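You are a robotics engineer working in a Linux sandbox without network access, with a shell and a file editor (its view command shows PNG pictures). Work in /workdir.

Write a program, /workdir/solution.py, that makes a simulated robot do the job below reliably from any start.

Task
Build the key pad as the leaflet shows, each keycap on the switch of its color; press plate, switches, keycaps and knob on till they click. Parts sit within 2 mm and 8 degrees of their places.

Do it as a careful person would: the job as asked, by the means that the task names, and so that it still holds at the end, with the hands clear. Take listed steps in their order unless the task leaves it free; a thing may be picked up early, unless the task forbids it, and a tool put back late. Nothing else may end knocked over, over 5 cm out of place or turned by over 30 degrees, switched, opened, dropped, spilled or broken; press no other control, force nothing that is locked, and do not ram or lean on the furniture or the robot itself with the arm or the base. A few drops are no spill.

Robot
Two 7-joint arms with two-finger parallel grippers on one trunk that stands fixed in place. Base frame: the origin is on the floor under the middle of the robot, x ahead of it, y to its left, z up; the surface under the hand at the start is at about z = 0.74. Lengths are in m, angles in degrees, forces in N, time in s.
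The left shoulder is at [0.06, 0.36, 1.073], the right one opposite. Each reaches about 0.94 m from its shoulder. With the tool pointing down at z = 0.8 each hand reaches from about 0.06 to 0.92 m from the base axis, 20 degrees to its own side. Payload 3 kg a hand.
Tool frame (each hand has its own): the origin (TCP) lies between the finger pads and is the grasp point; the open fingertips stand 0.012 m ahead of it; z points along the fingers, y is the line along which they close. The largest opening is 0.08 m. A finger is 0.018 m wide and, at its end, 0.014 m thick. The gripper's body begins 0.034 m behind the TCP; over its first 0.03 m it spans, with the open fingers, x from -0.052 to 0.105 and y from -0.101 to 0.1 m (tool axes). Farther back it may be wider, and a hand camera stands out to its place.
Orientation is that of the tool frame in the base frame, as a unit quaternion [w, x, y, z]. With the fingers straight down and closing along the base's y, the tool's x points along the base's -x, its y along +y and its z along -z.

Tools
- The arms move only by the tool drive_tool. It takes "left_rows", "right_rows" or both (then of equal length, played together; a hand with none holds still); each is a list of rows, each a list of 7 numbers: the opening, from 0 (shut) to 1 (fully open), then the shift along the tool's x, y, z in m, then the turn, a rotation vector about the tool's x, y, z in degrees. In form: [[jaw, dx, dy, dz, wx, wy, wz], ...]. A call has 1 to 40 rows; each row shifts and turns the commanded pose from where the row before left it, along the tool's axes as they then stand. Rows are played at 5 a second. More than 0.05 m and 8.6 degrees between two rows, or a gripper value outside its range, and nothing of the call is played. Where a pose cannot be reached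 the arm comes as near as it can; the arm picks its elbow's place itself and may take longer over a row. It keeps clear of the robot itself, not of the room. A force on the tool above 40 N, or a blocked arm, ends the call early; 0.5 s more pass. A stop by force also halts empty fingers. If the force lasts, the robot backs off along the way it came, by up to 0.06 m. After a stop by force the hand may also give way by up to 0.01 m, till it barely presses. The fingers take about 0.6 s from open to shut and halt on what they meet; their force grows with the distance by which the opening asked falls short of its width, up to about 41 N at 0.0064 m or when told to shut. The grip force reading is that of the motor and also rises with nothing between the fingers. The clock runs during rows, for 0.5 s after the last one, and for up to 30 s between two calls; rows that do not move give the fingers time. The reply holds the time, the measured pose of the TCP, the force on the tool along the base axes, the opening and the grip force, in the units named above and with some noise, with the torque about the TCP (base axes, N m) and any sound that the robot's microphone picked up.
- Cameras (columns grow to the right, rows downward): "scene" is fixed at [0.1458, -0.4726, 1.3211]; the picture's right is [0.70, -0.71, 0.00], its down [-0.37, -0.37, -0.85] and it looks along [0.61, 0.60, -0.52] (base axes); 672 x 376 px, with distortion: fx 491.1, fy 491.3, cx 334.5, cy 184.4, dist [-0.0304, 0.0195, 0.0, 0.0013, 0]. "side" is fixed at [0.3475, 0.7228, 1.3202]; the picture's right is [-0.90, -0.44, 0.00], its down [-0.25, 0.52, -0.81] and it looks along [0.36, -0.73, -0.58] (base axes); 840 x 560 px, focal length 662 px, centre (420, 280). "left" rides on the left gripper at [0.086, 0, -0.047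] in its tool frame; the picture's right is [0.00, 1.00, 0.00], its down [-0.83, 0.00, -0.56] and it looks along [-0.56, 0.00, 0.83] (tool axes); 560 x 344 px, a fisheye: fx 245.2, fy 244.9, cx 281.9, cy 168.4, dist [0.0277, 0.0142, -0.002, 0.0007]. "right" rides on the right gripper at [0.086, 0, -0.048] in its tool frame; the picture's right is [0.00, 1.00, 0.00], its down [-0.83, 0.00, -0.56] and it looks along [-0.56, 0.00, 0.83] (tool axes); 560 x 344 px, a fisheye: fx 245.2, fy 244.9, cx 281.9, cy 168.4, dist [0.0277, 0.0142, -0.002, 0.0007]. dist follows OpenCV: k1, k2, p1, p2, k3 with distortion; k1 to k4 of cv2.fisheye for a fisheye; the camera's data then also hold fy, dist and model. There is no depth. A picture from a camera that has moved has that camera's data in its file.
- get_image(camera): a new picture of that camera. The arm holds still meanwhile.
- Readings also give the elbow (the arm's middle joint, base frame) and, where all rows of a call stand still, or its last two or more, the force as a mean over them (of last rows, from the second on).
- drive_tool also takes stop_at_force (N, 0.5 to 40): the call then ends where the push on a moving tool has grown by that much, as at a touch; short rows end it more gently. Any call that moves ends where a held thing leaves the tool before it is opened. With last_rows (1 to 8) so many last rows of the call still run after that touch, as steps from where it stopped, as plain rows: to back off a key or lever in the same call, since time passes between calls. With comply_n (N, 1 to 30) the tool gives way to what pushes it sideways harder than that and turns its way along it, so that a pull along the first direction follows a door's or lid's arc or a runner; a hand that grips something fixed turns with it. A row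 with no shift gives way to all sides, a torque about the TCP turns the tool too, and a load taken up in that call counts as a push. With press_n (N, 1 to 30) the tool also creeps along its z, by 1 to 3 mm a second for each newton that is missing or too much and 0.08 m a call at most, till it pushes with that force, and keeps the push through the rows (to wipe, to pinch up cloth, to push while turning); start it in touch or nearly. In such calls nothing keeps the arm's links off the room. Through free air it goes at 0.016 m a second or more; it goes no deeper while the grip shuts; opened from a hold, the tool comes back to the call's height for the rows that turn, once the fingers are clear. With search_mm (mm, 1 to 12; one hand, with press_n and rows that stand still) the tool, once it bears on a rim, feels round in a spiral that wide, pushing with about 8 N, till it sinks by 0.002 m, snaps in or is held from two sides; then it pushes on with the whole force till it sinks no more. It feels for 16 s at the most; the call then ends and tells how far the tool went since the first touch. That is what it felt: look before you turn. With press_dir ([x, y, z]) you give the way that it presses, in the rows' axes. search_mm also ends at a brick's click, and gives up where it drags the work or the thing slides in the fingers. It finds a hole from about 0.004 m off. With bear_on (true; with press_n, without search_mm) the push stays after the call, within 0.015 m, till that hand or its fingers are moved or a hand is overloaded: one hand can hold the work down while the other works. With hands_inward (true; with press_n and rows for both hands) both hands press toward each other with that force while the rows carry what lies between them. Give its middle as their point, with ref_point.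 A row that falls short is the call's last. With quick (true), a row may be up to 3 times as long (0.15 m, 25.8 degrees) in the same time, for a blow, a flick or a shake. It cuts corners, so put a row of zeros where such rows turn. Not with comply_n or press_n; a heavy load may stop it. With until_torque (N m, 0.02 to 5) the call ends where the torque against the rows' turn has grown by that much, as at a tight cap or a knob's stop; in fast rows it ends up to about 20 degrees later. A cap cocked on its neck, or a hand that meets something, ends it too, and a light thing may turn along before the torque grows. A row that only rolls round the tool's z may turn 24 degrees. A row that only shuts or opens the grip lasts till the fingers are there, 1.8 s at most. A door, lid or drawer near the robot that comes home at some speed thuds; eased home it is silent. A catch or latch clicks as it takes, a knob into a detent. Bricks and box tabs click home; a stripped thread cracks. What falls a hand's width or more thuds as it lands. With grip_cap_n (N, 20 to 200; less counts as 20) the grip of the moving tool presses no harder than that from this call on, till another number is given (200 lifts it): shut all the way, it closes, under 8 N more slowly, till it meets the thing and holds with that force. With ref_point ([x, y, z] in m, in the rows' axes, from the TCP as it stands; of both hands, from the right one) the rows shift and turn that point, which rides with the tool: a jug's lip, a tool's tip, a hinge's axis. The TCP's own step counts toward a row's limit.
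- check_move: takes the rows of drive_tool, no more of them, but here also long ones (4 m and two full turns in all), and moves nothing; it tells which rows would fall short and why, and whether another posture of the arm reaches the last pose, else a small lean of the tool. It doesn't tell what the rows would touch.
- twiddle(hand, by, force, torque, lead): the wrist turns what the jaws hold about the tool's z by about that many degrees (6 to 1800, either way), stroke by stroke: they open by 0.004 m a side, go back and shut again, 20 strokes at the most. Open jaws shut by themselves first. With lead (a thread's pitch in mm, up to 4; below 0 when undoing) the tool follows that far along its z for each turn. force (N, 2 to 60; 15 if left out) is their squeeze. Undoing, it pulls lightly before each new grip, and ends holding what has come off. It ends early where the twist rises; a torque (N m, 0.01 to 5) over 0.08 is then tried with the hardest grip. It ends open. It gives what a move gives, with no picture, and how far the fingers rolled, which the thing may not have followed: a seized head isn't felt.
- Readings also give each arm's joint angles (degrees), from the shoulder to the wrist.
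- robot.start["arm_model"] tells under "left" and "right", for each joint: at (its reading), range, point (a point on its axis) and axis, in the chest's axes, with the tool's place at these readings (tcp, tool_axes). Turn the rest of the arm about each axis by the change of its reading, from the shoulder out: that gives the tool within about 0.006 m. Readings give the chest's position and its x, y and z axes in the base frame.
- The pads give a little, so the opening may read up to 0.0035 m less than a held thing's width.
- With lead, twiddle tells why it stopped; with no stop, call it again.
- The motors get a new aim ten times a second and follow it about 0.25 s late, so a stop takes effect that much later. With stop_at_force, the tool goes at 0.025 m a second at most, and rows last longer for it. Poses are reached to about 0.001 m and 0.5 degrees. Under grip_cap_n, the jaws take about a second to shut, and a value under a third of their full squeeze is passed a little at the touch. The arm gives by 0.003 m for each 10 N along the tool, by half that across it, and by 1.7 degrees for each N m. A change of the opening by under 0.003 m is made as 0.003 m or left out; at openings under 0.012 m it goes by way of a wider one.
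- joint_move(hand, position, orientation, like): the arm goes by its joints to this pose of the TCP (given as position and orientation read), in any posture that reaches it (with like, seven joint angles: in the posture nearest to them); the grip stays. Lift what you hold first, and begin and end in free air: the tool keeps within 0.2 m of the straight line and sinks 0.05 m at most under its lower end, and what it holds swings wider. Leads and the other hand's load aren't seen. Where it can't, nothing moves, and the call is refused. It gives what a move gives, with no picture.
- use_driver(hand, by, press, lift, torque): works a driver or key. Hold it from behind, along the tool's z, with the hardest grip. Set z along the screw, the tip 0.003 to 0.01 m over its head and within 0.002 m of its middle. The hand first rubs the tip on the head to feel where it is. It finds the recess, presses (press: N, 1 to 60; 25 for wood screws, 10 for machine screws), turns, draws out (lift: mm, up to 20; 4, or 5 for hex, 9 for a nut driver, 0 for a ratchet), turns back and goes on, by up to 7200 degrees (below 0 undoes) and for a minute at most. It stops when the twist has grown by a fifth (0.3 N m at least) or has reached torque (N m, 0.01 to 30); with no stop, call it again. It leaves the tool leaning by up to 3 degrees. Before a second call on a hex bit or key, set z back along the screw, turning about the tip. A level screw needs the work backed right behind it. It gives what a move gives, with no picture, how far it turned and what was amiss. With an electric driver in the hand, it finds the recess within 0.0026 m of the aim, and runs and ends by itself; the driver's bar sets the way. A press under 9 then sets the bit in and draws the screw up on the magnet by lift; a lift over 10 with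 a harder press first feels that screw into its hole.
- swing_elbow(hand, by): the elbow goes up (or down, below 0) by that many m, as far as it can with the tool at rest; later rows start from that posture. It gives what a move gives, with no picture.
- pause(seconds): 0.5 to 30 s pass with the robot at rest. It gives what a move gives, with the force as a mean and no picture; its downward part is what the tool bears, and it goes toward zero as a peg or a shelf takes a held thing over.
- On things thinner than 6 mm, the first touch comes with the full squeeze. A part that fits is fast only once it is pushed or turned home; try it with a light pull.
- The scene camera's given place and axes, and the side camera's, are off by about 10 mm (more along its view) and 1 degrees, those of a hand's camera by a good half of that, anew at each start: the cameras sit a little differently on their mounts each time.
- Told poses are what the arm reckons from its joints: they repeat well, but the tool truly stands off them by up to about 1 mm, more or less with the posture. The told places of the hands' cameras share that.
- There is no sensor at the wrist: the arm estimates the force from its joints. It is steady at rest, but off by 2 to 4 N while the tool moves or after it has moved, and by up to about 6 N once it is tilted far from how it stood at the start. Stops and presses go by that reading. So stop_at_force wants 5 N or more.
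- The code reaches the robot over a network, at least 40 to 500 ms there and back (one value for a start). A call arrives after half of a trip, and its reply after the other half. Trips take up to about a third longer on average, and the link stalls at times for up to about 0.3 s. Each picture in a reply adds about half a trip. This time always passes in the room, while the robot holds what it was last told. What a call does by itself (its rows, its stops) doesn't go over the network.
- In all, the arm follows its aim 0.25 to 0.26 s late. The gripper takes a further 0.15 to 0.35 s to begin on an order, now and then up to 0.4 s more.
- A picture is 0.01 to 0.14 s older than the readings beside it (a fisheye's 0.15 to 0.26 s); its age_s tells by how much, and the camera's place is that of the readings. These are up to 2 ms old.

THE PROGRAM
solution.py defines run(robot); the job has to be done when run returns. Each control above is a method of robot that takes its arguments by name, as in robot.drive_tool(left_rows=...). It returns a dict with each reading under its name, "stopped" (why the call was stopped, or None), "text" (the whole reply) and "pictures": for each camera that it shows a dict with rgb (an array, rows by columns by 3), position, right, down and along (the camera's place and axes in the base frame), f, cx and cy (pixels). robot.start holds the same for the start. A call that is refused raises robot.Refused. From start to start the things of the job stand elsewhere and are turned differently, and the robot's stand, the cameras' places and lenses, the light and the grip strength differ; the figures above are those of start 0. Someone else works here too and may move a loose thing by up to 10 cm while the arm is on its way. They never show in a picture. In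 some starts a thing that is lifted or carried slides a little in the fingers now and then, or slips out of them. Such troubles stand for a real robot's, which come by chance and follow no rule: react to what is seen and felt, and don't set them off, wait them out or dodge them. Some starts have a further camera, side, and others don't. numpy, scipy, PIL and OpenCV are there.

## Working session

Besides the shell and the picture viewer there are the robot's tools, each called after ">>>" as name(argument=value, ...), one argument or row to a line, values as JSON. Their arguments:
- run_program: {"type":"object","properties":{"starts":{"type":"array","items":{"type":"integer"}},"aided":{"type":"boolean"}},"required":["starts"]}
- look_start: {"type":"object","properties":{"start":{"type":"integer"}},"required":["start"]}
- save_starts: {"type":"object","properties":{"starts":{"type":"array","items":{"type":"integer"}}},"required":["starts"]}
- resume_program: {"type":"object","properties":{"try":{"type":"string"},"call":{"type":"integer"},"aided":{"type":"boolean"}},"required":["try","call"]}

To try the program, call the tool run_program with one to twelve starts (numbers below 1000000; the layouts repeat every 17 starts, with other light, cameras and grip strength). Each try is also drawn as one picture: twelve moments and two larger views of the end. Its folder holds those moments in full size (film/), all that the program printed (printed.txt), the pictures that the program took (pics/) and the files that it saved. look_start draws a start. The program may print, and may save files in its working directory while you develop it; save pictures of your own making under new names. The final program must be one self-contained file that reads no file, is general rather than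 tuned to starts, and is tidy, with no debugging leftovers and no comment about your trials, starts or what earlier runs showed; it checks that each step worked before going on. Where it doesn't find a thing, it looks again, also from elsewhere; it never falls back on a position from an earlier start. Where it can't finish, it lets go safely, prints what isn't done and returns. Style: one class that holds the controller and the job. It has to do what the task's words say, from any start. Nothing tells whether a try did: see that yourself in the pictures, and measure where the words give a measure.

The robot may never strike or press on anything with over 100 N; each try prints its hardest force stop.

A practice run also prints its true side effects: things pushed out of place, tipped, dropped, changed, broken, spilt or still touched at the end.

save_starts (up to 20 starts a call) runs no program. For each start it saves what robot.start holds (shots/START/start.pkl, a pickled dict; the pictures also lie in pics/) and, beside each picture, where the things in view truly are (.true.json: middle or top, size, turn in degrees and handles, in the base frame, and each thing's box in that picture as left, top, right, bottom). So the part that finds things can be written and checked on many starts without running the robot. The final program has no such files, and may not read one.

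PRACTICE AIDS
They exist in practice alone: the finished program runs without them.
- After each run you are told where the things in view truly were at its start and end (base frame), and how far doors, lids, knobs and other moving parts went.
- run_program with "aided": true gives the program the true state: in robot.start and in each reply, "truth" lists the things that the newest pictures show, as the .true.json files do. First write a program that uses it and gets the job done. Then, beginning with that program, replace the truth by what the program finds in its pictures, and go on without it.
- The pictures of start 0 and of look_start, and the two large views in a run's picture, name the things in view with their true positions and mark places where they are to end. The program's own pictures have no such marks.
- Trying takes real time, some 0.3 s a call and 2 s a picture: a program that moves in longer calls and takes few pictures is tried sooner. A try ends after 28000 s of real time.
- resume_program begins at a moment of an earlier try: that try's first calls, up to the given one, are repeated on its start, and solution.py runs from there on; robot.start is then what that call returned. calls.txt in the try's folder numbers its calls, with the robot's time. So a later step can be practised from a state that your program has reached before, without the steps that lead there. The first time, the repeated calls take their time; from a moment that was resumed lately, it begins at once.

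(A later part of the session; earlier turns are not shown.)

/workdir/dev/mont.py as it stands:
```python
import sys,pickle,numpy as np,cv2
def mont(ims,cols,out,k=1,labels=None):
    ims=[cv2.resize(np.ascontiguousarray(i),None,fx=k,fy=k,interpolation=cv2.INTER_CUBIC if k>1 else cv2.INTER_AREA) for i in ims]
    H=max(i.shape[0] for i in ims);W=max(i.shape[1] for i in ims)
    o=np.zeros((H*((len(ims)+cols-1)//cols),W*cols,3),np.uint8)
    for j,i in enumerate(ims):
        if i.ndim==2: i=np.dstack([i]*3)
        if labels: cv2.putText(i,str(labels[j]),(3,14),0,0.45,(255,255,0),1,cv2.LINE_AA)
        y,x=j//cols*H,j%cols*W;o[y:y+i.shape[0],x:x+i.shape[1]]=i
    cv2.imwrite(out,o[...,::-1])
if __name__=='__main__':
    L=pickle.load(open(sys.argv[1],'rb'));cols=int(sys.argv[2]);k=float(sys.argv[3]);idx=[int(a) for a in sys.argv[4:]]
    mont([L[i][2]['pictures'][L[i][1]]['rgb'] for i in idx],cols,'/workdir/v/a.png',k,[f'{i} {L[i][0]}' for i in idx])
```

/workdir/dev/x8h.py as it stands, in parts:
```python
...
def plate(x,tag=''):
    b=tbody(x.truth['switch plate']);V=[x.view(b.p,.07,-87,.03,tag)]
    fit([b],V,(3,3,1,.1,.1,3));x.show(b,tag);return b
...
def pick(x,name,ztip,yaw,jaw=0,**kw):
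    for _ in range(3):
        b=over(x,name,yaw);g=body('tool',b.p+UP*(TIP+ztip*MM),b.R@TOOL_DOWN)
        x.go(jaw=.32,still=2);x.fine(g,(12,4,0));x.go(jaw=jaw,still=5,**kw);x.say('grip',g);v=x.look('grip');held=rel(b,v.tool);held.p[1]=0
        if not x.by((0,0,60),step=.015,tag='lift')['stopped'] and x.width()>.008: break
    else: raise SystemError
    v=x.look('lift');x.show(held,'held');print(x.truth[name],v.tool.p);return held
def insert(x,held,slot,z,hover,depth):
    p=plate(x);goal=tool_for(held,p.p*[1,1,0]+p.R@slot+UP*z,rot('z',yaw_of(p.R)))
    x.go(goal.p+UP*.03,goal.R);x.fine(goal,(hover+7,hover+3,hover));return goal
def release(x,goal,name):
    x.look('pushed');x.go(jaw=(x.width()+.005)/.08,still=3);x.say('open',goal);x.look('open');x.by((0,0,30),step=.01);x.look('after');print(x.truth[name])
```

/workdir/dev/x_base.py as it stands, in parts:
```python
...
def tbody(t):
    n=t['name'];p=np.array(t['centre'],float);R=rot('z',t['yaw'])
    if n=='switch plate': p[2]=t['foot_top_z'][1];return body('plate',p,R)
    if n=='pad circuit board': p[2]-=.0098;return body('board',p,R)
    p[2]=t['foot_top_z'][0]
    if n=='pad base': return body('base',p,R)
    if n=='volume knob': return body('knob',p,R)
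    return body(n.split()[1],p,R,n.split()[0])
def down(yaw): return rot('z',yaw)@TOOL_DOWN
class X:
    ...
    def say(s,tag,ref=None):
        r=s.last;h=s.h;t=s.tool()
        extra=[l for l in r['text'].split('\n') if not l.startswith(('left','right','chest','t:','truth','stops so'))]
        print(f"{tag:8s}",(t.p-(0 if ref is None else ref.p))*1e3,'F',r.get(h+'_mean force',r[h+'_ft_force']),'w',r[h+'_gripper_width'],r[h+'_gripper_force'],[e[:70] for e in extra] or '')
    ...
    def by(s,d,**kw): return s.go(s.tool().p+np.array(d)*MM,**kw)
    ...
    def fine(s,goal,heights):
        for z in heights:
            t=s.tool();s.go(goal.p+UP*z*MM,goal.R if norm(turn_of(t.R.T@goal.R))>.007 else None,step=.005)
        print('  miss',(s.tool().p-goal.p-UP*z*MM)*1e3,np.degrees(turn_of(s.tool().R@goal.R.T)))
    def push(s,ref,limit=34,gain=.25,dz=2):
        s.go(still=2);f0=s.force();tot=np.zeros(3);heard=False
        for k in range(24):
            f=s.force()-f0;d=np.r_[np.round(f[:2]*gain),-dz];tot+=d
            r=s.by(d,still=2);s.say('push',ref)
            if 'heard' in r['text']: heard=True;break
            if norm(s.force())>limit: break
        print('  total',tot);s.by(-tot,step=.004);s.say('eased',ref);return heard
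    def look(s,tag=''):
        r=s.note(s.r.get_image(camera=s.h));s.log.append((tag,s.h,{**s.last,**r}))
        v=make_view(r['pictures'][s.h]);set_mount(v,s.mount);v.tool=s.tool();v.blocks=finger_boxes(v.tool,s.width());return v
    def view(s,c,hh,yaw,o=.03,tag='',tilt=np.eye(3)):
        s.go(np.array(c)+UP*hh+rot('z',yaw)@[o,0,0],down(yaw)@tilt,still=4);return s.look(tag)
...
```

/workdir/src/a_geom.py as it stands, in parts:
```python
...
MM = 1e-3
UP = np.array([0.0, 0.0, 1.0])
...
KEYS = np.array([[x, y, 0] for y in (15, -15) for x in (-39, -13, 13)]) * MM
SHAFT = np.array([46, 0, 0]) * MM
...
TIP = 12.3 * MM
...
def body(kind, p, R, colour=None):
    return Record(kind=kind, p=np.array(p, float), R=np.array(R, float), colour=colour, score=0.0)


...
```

View /workdir/v/a.png

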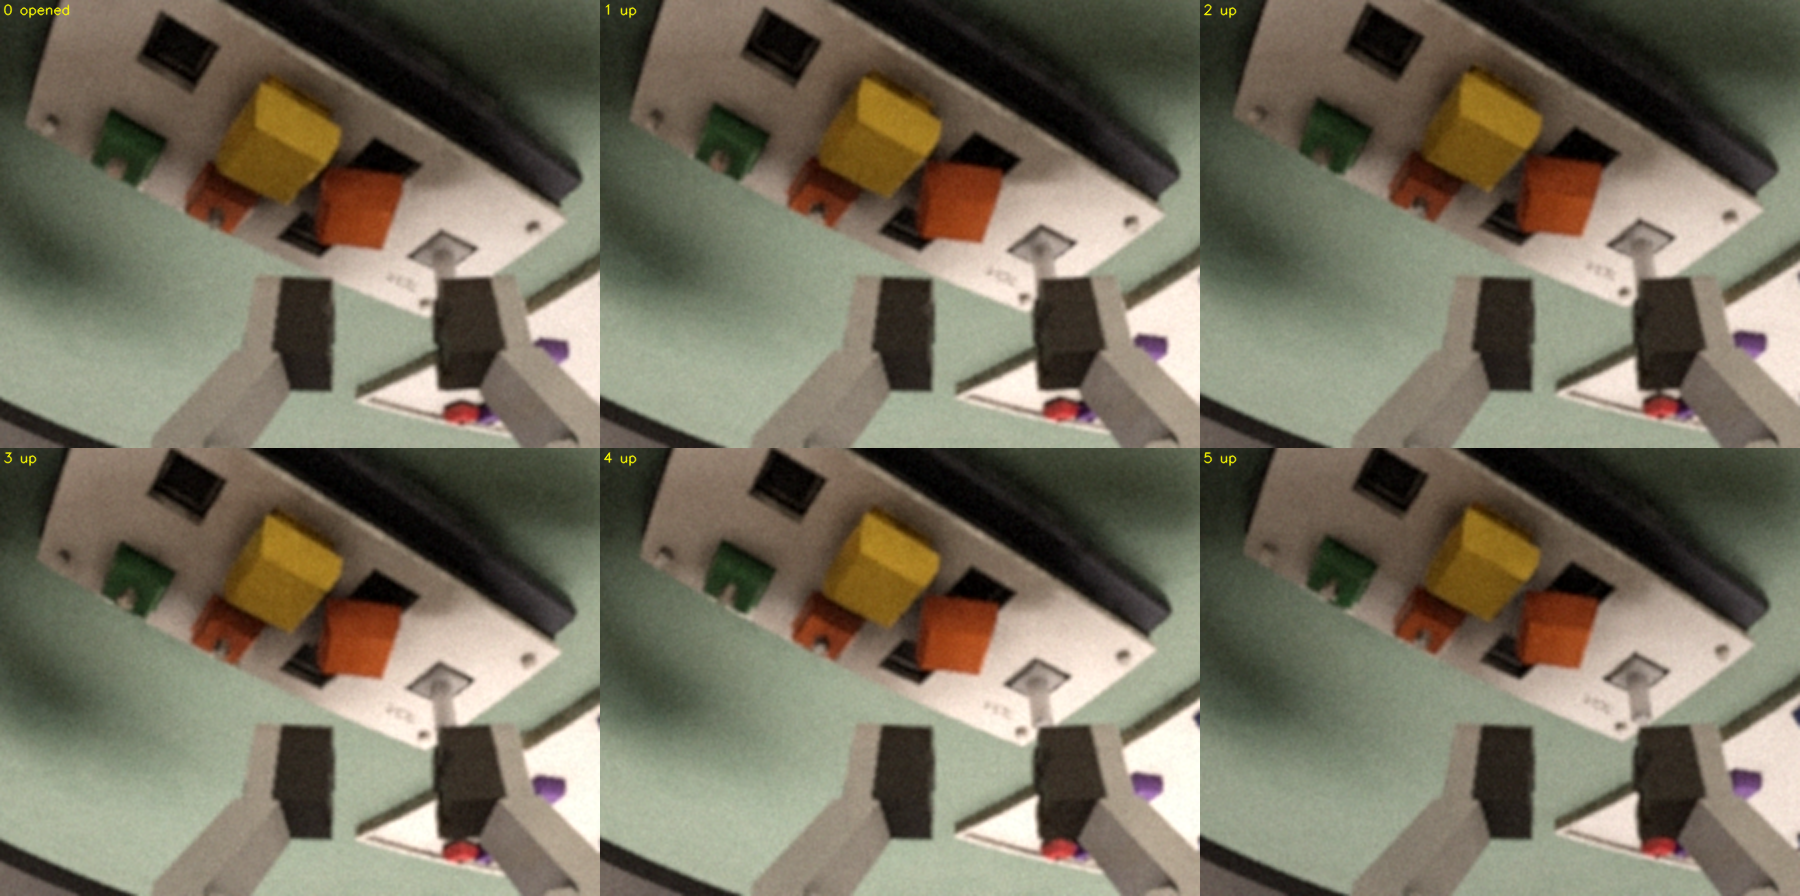

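```bash
cd /workdir && ls runs/017_start3/film runs/017_start3/; python3 - <<'E'
import sys;sys.path.insert(0,'dev')
from tl import *
L=pickle.load(open('/workdir/runs/017_start3/log.pkl','rb'))
idx=range(len(L)-6,len(L))
mont([L[i][2]['pictures']['left']['rgb'] for i in idx],3,'v/a.png',1.1,[f'{i} {L[i][0]}' for i in idx])
print(L[-1][2]['text'][:100]);print([t for t in L[-1][2]['truth'] if 'orange key' in t['name']])
E
diff <(cut -d' ' -f1-2 runs/017_start3/calls.txt) <(cut -d' ' -f1-2 runs/018_start3/calls.txt) | head -20
```

```text
runs/017_start3/:
calls.txt
film
film.png
log.pkl
pics
printed.txt
solution.py

runs/017_start3/film:
00_522s.png
01_522s.png
02_550s.png
03_550s.png
04_550s.png
05_581s.png
06_581s.png
07_611s.png
08_611s.png
09_611s.png
10_643s.png
11_643s.png
taken
[{'name': 'orange keycap', 'centre': [0.607, 0.098, 0.745], 'size': [0.018, 0.018, 0.01], 'yaw': -50.0, 'tilt': 0, 'foot_top_z': [0.74, 0.75]}]
475,484c475,493
< 475 630.7
< 476 630.9
< 477 633.7
< 478 635.2
< 479 636.3
< 480 637.4
< 481 638.8
< 482 640.9
< 483 642.6
< 484 642.8
---
> 475 633.0
> 476 633.2
> 477 636.0
> 478 637.5
> 479 638.6
> 480 639.7
> 481 641.0
> 482 642.7
```

View /workdir/v/a.png

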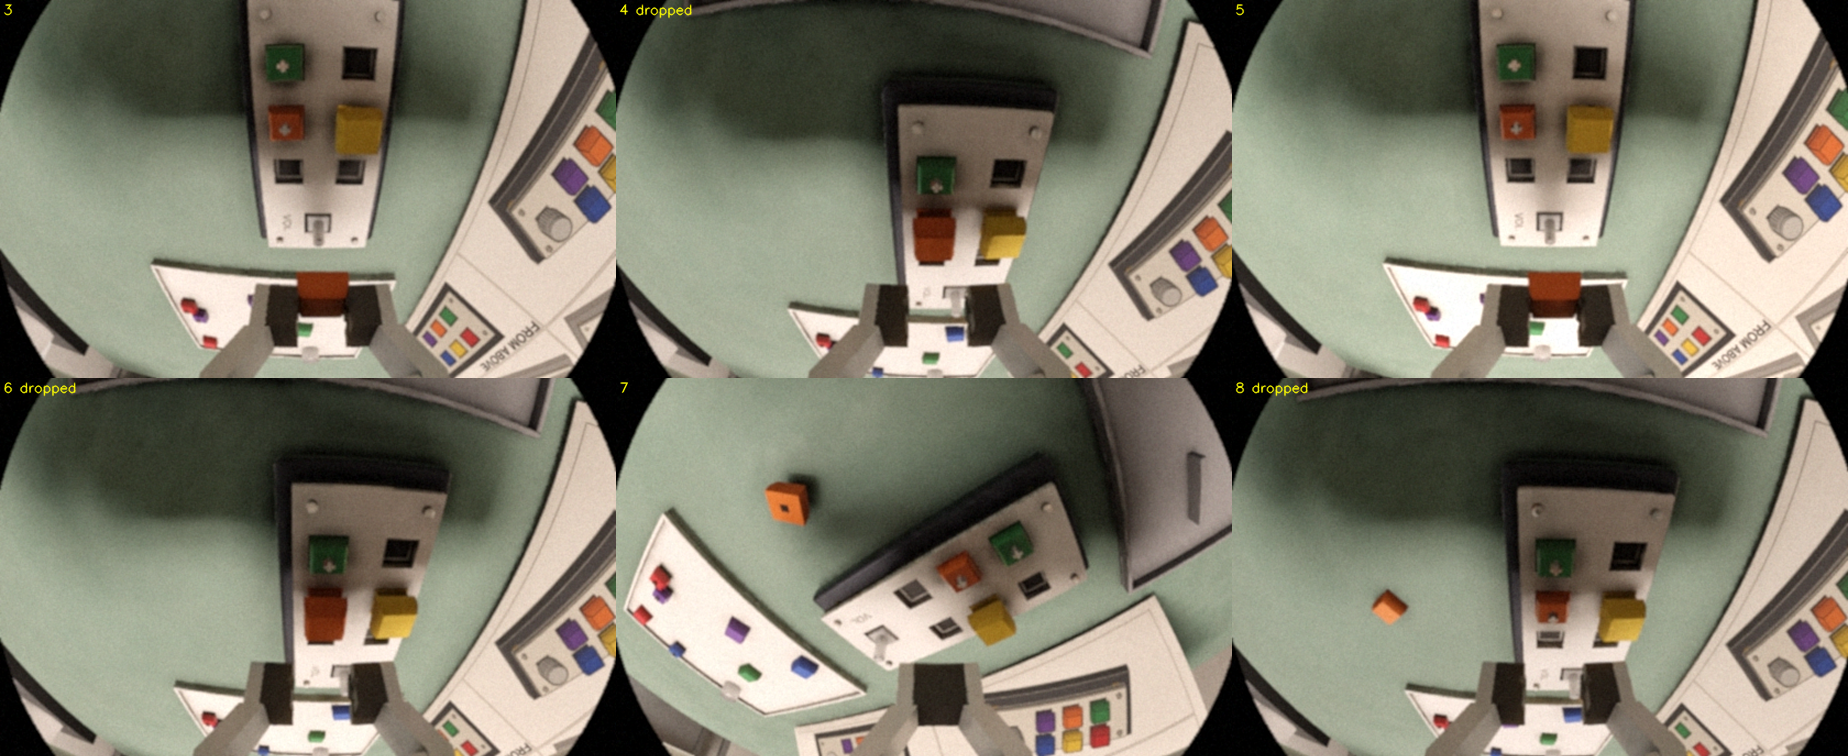

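```bash
cd /workdir
cat > dev/x16.py <<'E'
def go(x):
    x.look();name='volume knob'
    x.go([.62,.3,.9],down(-87))
    y=X(x.r,'right');y.last=x.last;y.truth=x.truth;b=tbody(x.truth[name]) if name in x.truth else body('knob',[.733,-.162,.744],np.eye(3))
    y.go(b.p+UP*.1,down(0),jaw=.5,still=3);g=body('tool',b.p+UP*(TIP+.005),down(0));y.fine(g,(20,0));y.go(jaw=0,still=4);y.say('knob',g);y.by((0,0,30),step=.01)
    y.go([.60,.05,g.p[2]+.03],step=.015);y.go([.60,.05,g.p[2]-.003],step=.005);y.go(jaw=.5,still=4);y.by((0,0,80));y.go([.45,-.45,1.0]);x.last=y.last
    x.view([.6,.05,.75],.1,-87)
    held=pick(x,name,6,-90);held.R=np.diag([-1,1,-1.]);goal=insert(x,held,SHAFT,.770,15,0)
    for d in ((0,0),(1,0),(-1,0),(0,1),(0,-1),(2,0),(0,2)):
        x.by((*d,0));x.say(f'{d}',goal);x.by((0,0,-8),step=.002,still=2);x.say('   down',goal);x.by((0,0,8));x.by((-d[0],-d[1],0))
    x.by((0,0,30));goal=insert(x,held,SHAFT,.770,15,0)
    x.by((0,0,-8),step=.002,still=2);x.say('   down',goal)
    x.push(goal);release(x,goal,name)
    name,slot='orange keycap',4
    held=pick(x,name,3.6,-100);goal=insert(x,held,KEYS[slot],.7716,7,0)
    x.go(jaw=.25,still=4);x.by((0,0,10),step=.005);x.go(jaw=0,still=4)
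    g=body('tool',goal.p*[1,1,0]+UP*(.7716+TIP+9.9*MM),goal.R);x.fine(g,(5,2));x.push(g);x.by((0,0,30));x.look();print(x.truth[name])
    plate(x,'end')
E
sed -i 's/x.go(jaw=.32,still=2);x.fine(g,(12,4,0))/x.go(jaw=.36,still=2);x.fine(g,(15,4,0))/' dev/x8h.py
cat src/a_geom.py dev/x_base.py dev/x8h.py dev/x16.py > solution.py
```

```text
(no output)
```

>>> resume_program(
  try="015_start3",
  call=402,
  aided=true,
)

```text
start 3: the program ran to its end; ended at 700 s after 123 calls; force stops 0; side effects: none; picture: runs/019_start3/film.png
truly, at the start (base frame, m): pad base middle [0.72, 0.118, 0.754], turned -87.0 degrees; pad circuit board middle [0.746, 0.308, 0.768], turned -92.0 degrees; switch plate middle [0.651, 0.312, 0.757], turned -92.0 degrees; red switch middle [0.607, -0.064, 0.752], turned 87.0 degrees; yellow switch middle [0.615, -0.125, 0.752], turned -90.0 degrees; blue switch middle [0.658, -0.161, 0.752], turned -8.0 degrees; green switch middle [0.646, -0.045, 0.752], turned -38.0 degrees; orange switch middle [0.684, 0.009, 0.748], turned 90.0 degrees; purple switch middle [0.615, -0.081, 0.752], turned -90.0 degrees; red keycap middle [0.608, -0.156, 0.749], turned -7.0 degrees; yellow keycap middle [0.685, -0.082, 0.749], turned 14.0 degrees; blue keycap middle [0.739, -0.026, 0.749], turned 11.0 degrees; green keycap middle [0.722, -0.096, 0.749], turned 85.0 degrees; orange keycap middle [0.677, -0.126, 0.749], turned -29.0 degrees; purple keycap middle [0.68, -0.045, 0.749], turned -165.0 degrees; volume knob middle [0.733, -0.162, 0.752], turned 115.0 degrees
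truly, at the end (base frame, m): pad base middle [0.722, 0.116, 0.754], turned -88.0 degrees; pad circuit board middle [0.722, 0.116, 0.77], turned -87.0 degrees; switch plate middle [0.722, 0.116, 0.763], turned -88.0 degrees; red switch middle [0.608, -0.064, 0.752], turned 87.0 degrees; yellow switch middle [0.736, 0.13, 0.768], turned -88.0 degrees; blue switch middle [0.658, -0.161, 0.752], turned -8.0 degrees; green switch middle [0.705, 0.154, 0.768], turned 3.0 degrees; orange switch middle [0.706, 0.128, 0.768], turned 93.0 degrees; purple switch middle [0.615, -0.081, 0.752], turned -90.0 degrees; red keycap middle [0.608, -0.156, 0.749], turned -7.0 degrees; yellow keycap middle [0.736, 0.13, 0.776], turned 3.0 degrees; blue keycap middle [0.739, -0.026, 0.749], turned 11.0 degrees; green keycap middle [0.722, -0.096, 0.749], turned 85.0 degrees; orange keycap middle [0.706, 0.128, 0.776], turned 3.0 degrees; purple keycap middle [0.68, -0.045, 0.749], turned -165.0 degrees; volume knob middle [0.724, 0.07, 0.778], turned 92.0 degrees
.1, 0.3, -1.2] w 0.0196 40.8 
   down  [ 2.34 -0.73 10.33] F [-2.9, 2.35, 5.35] w 0.0196 41.0 
(0, 2)   [ 0.04  1.77 14.53] F [-2.0, -1.6, -1.6] w 0.0196 41.6 
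   down  [0.34 0.87 9.73] F [-0.73, -1.18, 3.81] w 0.0196 41.4 
    plate [721.44 117.38 764.89] yaw -86.80 tilt 0.10 score 0.75
  miss [ 0.56  0.14 -0.68] [-0.    0.16 -0.28]
   down  [ 0.76 -0.46  9.02] F [-1.44, 0.88, 2.63] w 0.0196 40.6 
push     [ 0.86 -0.56  9.02] F [-3.34, 1.88, 6.54] w 0.0196 40.9 
push     [ 0.86 -0.66  9.02] F [-5.04, 2.73, 10.17] w 0.0196 41.1 
push     [ 0.86 -0.66  8.92] F [-4.03, 2.89, 13.01] w 0.0196 41.1 
push     [ 0.66 -0.86  8.72] F [-3.05, 2.54, 15.76] w 0.0196 41.0 
push     [ 0.66 -0.86  8.72] F [-3.9, 1.7, 19.13] w 0.0196 41.1 
push     [-0.74 -0.16 -1.18] F [1.82, 0.05, 6.53] w 0.0196 40.8 ['heard: snap']
  total [ -3.   0. -12.]
eased    [0.46 0.34 4.72] F [-2.2, 0.7, -7.8] w 0.0196 40.8 
open     [ 0.56 -0.56  4.12] F [-0.71, 0.64, -2.52] w 0.0246 0.0 
{'name': 'volume knob', 'centre': [0.724, 0.07, 0.778], 'size': [0.021, 0.021, 0.017], 'yaw': 92.0, 'tilt': 0, 'foot_top_z': [0.769, 0.786]}
    keycap [ 677.82 -126.48  744.  ] yaw -28.74 tilt 0.01 score 0.95
  miss [0.28 0.18 0.  ] [-0.06  0.1  -0.24]
grip     [0.38 0.18 0.  ] F [0.57, -0.62, -0.63] w 0.0169 40.9 
lift     [ 677.9 -126.4  819.8] F [-0.4, -0.5, -2.8] w 0.0169 41.2 
   held keycap [-0.31  0.   15.9 ] yaw 179.76 tilt 179.89 score 0.95
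{'name': 'orange keycap', 'centre': [0.678, -0.127, 0.809], 'size': [0.018, 0.018, 0.01], 'yaw': -29.0, 'tilt': 0, 'foot_top_z': [0.804, 0.814]} [ 0.68 -0.13  0.82]
    plate [721.72 115.34 764.93] yaw -87.41 tilt 0.05 score 0.68
  miss [-0.55  0.21 -0.09] [ 0.26 -0.05  0.09]
  miss [-0.35  0.11 -0.5 ] [-0.31  0.02  0.17]
push     [-0.15  0.01  1.2 ] F [-1.08, -0.53, 2.22] w 0.0 31.9 
push     [-0.15  0.01  1.1 ] F [-2.71, 0.0, 4.96] w 0.0 31.5 
push     [-0.15  0.01  1.  ] F [-1.9, 0.22, 7.96] w 0.0 32.3 
push     [-0.15  0.01  0.7 ] F [-3.37, 0.79, 11.71] w 0.0 31.7 
push     [-0.25  0.01  0.6 ] F [-2.74, 1.1, 14.74] w 0.0 31.7 
push     [-0.25  0.01  0.5 ] F [-2.08, 1.37, 17.48] w 0.0 31.9 
push     [-0.65  0.41 -0.1 ] F [-3.81, 0.85, 19.41] w 0.0 32.0 ['heard: snap']
  total [ -3.   1. -14.]
eased    [-0.75  0.11  1.6 ] F [-0.7, -1.0, -1.9] w 0.0 32.0 
{'name': 'orange keycap', 'centre': [0.706, 0.128, 0.776], 'size': [0.018, 0.018, 0.01], 'yaw': 3.0, 'tilt': 0, 'foot_top_z': [0.772, 0.781]}
   end plate [721.84 115.35 764.94] yaw -87.36 tilt 0.08 score 0.61
```

```bash
cd /workdir && head -48 runs/019_start3/printed.txt | cut -c1-130; tail -1 runs/019_start3/calls.txt
```

```text
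  miss [ 0.4 -0.6 -0.1] [0.   0.   0.11]
knob     [ 0.4 -0.7  0. ] F [1.3, -0.5, 1.35] w 0.0198 40.7 
    knob [601.36  49.22 740.  ] yaw 115.00 tilt 0.00 score 0.71
  miss [ 0.84 -0.12  0.2 ] [-0.23  0.28  0.06]
grip     [ 0.84 -0.12  0.3 ] F [-1.49, -0.69, -1.22] w 0.0196 40.9 
lift     [601.9  49.1 818.1] F [0.2, -1.1, -2.4] w 0.0196 41.0 
   held knob [ 0.49  0.   18.6 ] yaw -179.94 tilt 179.64 score 0.71
{'name': 'volume knob', 'centre': [0.601, 0.05, 0.808], 'size': [0.021, 0.021, 0.017], 'yaw': 115.0, 'tilt': 0, 'foot_top_z': [0.8
    plate [721.5  117.45 765.05] yaw -86.84 tilt 0.08 score 0.77
  miss [ 0.04 -0.53 -0.27] [-0.09  0.24 -0.24]
(0, 0)   [ 0.04 -0.43 14.83] F [-0.01, 0.17, -0.49] w 0.0196 40.5 
   down  [ 0.34 -0.63  9.03] F [-0.95, 1.07, 3.83] w 0.0196 40.8 
(1, 0)   [ 0.44 -0.73 14.73] F [-1.1, -0.4, -3.3] w 0.0196 41.0 
   down  [ 0.84 -0.73  9.23] F [-2.31, 0.12, 2.09] w 0.0196 40.6 
(-1, 0)  [-1.16 -0.63 14.93] F [0.0, -0.4, -2.4] w 0.0196 41.3 
   down  [-0.36 -0.53  9.03] F [-0.33, -0.35, 2.05] w 0.0196 40.6 
(0, 1)   [-0.26  0.37 14.43] F [-1.2, -1.4, -2.7] w 0.0196 41.4 
   down  [ 0.44 -0.13  9.23] F [-1.43, -1.65, 2.38] w 0.0196 40.7 
(0, -1)  [-0.46 -1.33 15.03] F [-0.3, 1.2, -1.5] w 0.0196 40.7 
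   down  [ 0.34 -1.53  9.33] F [-2.09, 1.17, 4.91] w 0.0196 41.4 
(2, 0)   [ 1.94 -0.83 14.43] F [-0.1, 0.3, -1.2] w 0.0196 40.8 
   down  [ 2.34 -0.73 10.33] F [-2.9, 2.35, 5.35] w 0.0196 41.0 
(0, 2)   [ 0.04  1.77 14.53] F [-2.0, -1.6, -1.6] w 0.0196 41.6 
   down  [0.34 0.87 9.73] F [-0.73, -1.18, 3.81] w 0.0196 41.4 
    plate [721.44 117.38 764.89] yaw -86.80 tilt 0.10 score 0.75
  miss [ 0.56  0.14 -0.68] [-0.    0.16 -0.28]
   down  [ 0.76 -0.46  9.02] F [-1.44, 0.88, 2.63] w 0.0196 40.6 
push     [ 0.86 -0.56  9.02] F [-3.34, 1.88, 6.54] w 0.0196 40.9 
push     [ 0.86 -0.66  9.02] F [-5.04, 2.73, 10.17] w 0.0196 41.1 
push     [ 0.86 -0.66  8.92] F [-4.03, 2.89, 13.01] w 0.0196 41.1 
push     [ 0.66 -0.86  8.72] F [-3.05, 2.54, 15.76] w 0.0196 41.0 
push     [ 0.66 -0.86  8.72] F [-3.9, 1.7, 19.13] w 0.0196 41.1 
push     [-0.74 -0.16 -1.18] F [1.82, 0.05, 6.53] w 0.0196 40.8 ['heard: snap']
  total [ -3.   0. -12.]
eased    [0.46 0.34 4.72] F [-2.2, 0.7, -7.8] w 0.0196 40.8 
open     [ 0.56 -0.56  4.12] F [-0.71, 0.64, -2.52] w 0.0246 0.0 
{'name': 'volume knob', 'centre': [0.724, 0.07, 0.778], 'size': [0.021, 0.021, 0.017], 'yaw': 92.0, 'tilt': 0, 'foot_top_z': [0.76
    keycap [ 677.82 -126.48  744.  ] yaw -28.74 tilt 0.01 score 0.95
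  miss [0.28 0.18 0.  ] [-0.06  0.1  -0.24]
grip     [0.38 0.18 0.  ] F [0.57, -0.62, -0.63] w 0.0169 40.9 
lift     [ 677.9 -126.4  819.8] F [-0.4, -0.5, -2.8] w 0.0169 41.2 
   held keycap [-0.31  0.   15.9 ] yaw 179.76 tilt 179.89 score 0.95
{'name': 'orange keycap', 'centre': [0.678, -0.127, 0.809], 'size': [0.018, 0.018, 0.01], 'yaw': -29.0, 'tilt': 0, 'foot_top_z': [
    plate [721.72 115.34 764.93] yaw -87.41 tilt 0.05 score 0.68
  miss [-0.55  0.21 -0.09] [ 0.26 -0.05  0.09]
  miss [-0.35  0.11 -0.5 ] [-0.31  0.02  0.17]
push     [-0.15  0.01  1.2 ] F [-1.08, -0.53, 2.22] w 0.0 31.9 
push     [-0.15  0.01  1.1 ] F [-2.71, 0.0, 4.96] w 0.0 31.5 
525 699.4 s get_image
```

```bash
cd /workdir; ls; ls dev src runs
```

```text
dev
pics
runs
shots
solution.py
src
start0
v
dev:
ba.py
ba2.py
ba3.py
cam.py
fit0.py
lf.py
mont.py
shape.py
shape2.py
sp.py
tl.py
x1.py
x10.py
x11.py
x12.py
x13.py
x14.py
x15.py
x16.py
x2.py
x3.py
x4.py
x5.py
x6.py
x7.py
x8.py
x8h.py
x9.py
x_base.py
xlib.py

runs:
002_start1
003_start3
004_start3
005_start3
006_start3
007_start3
008_start3
009_start3
010_start3
011_start3
012_start3
013_start3
014_start3
015_start3
016_start3
017_start3
018_start3
019_start3

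src:
a_geom.py
```

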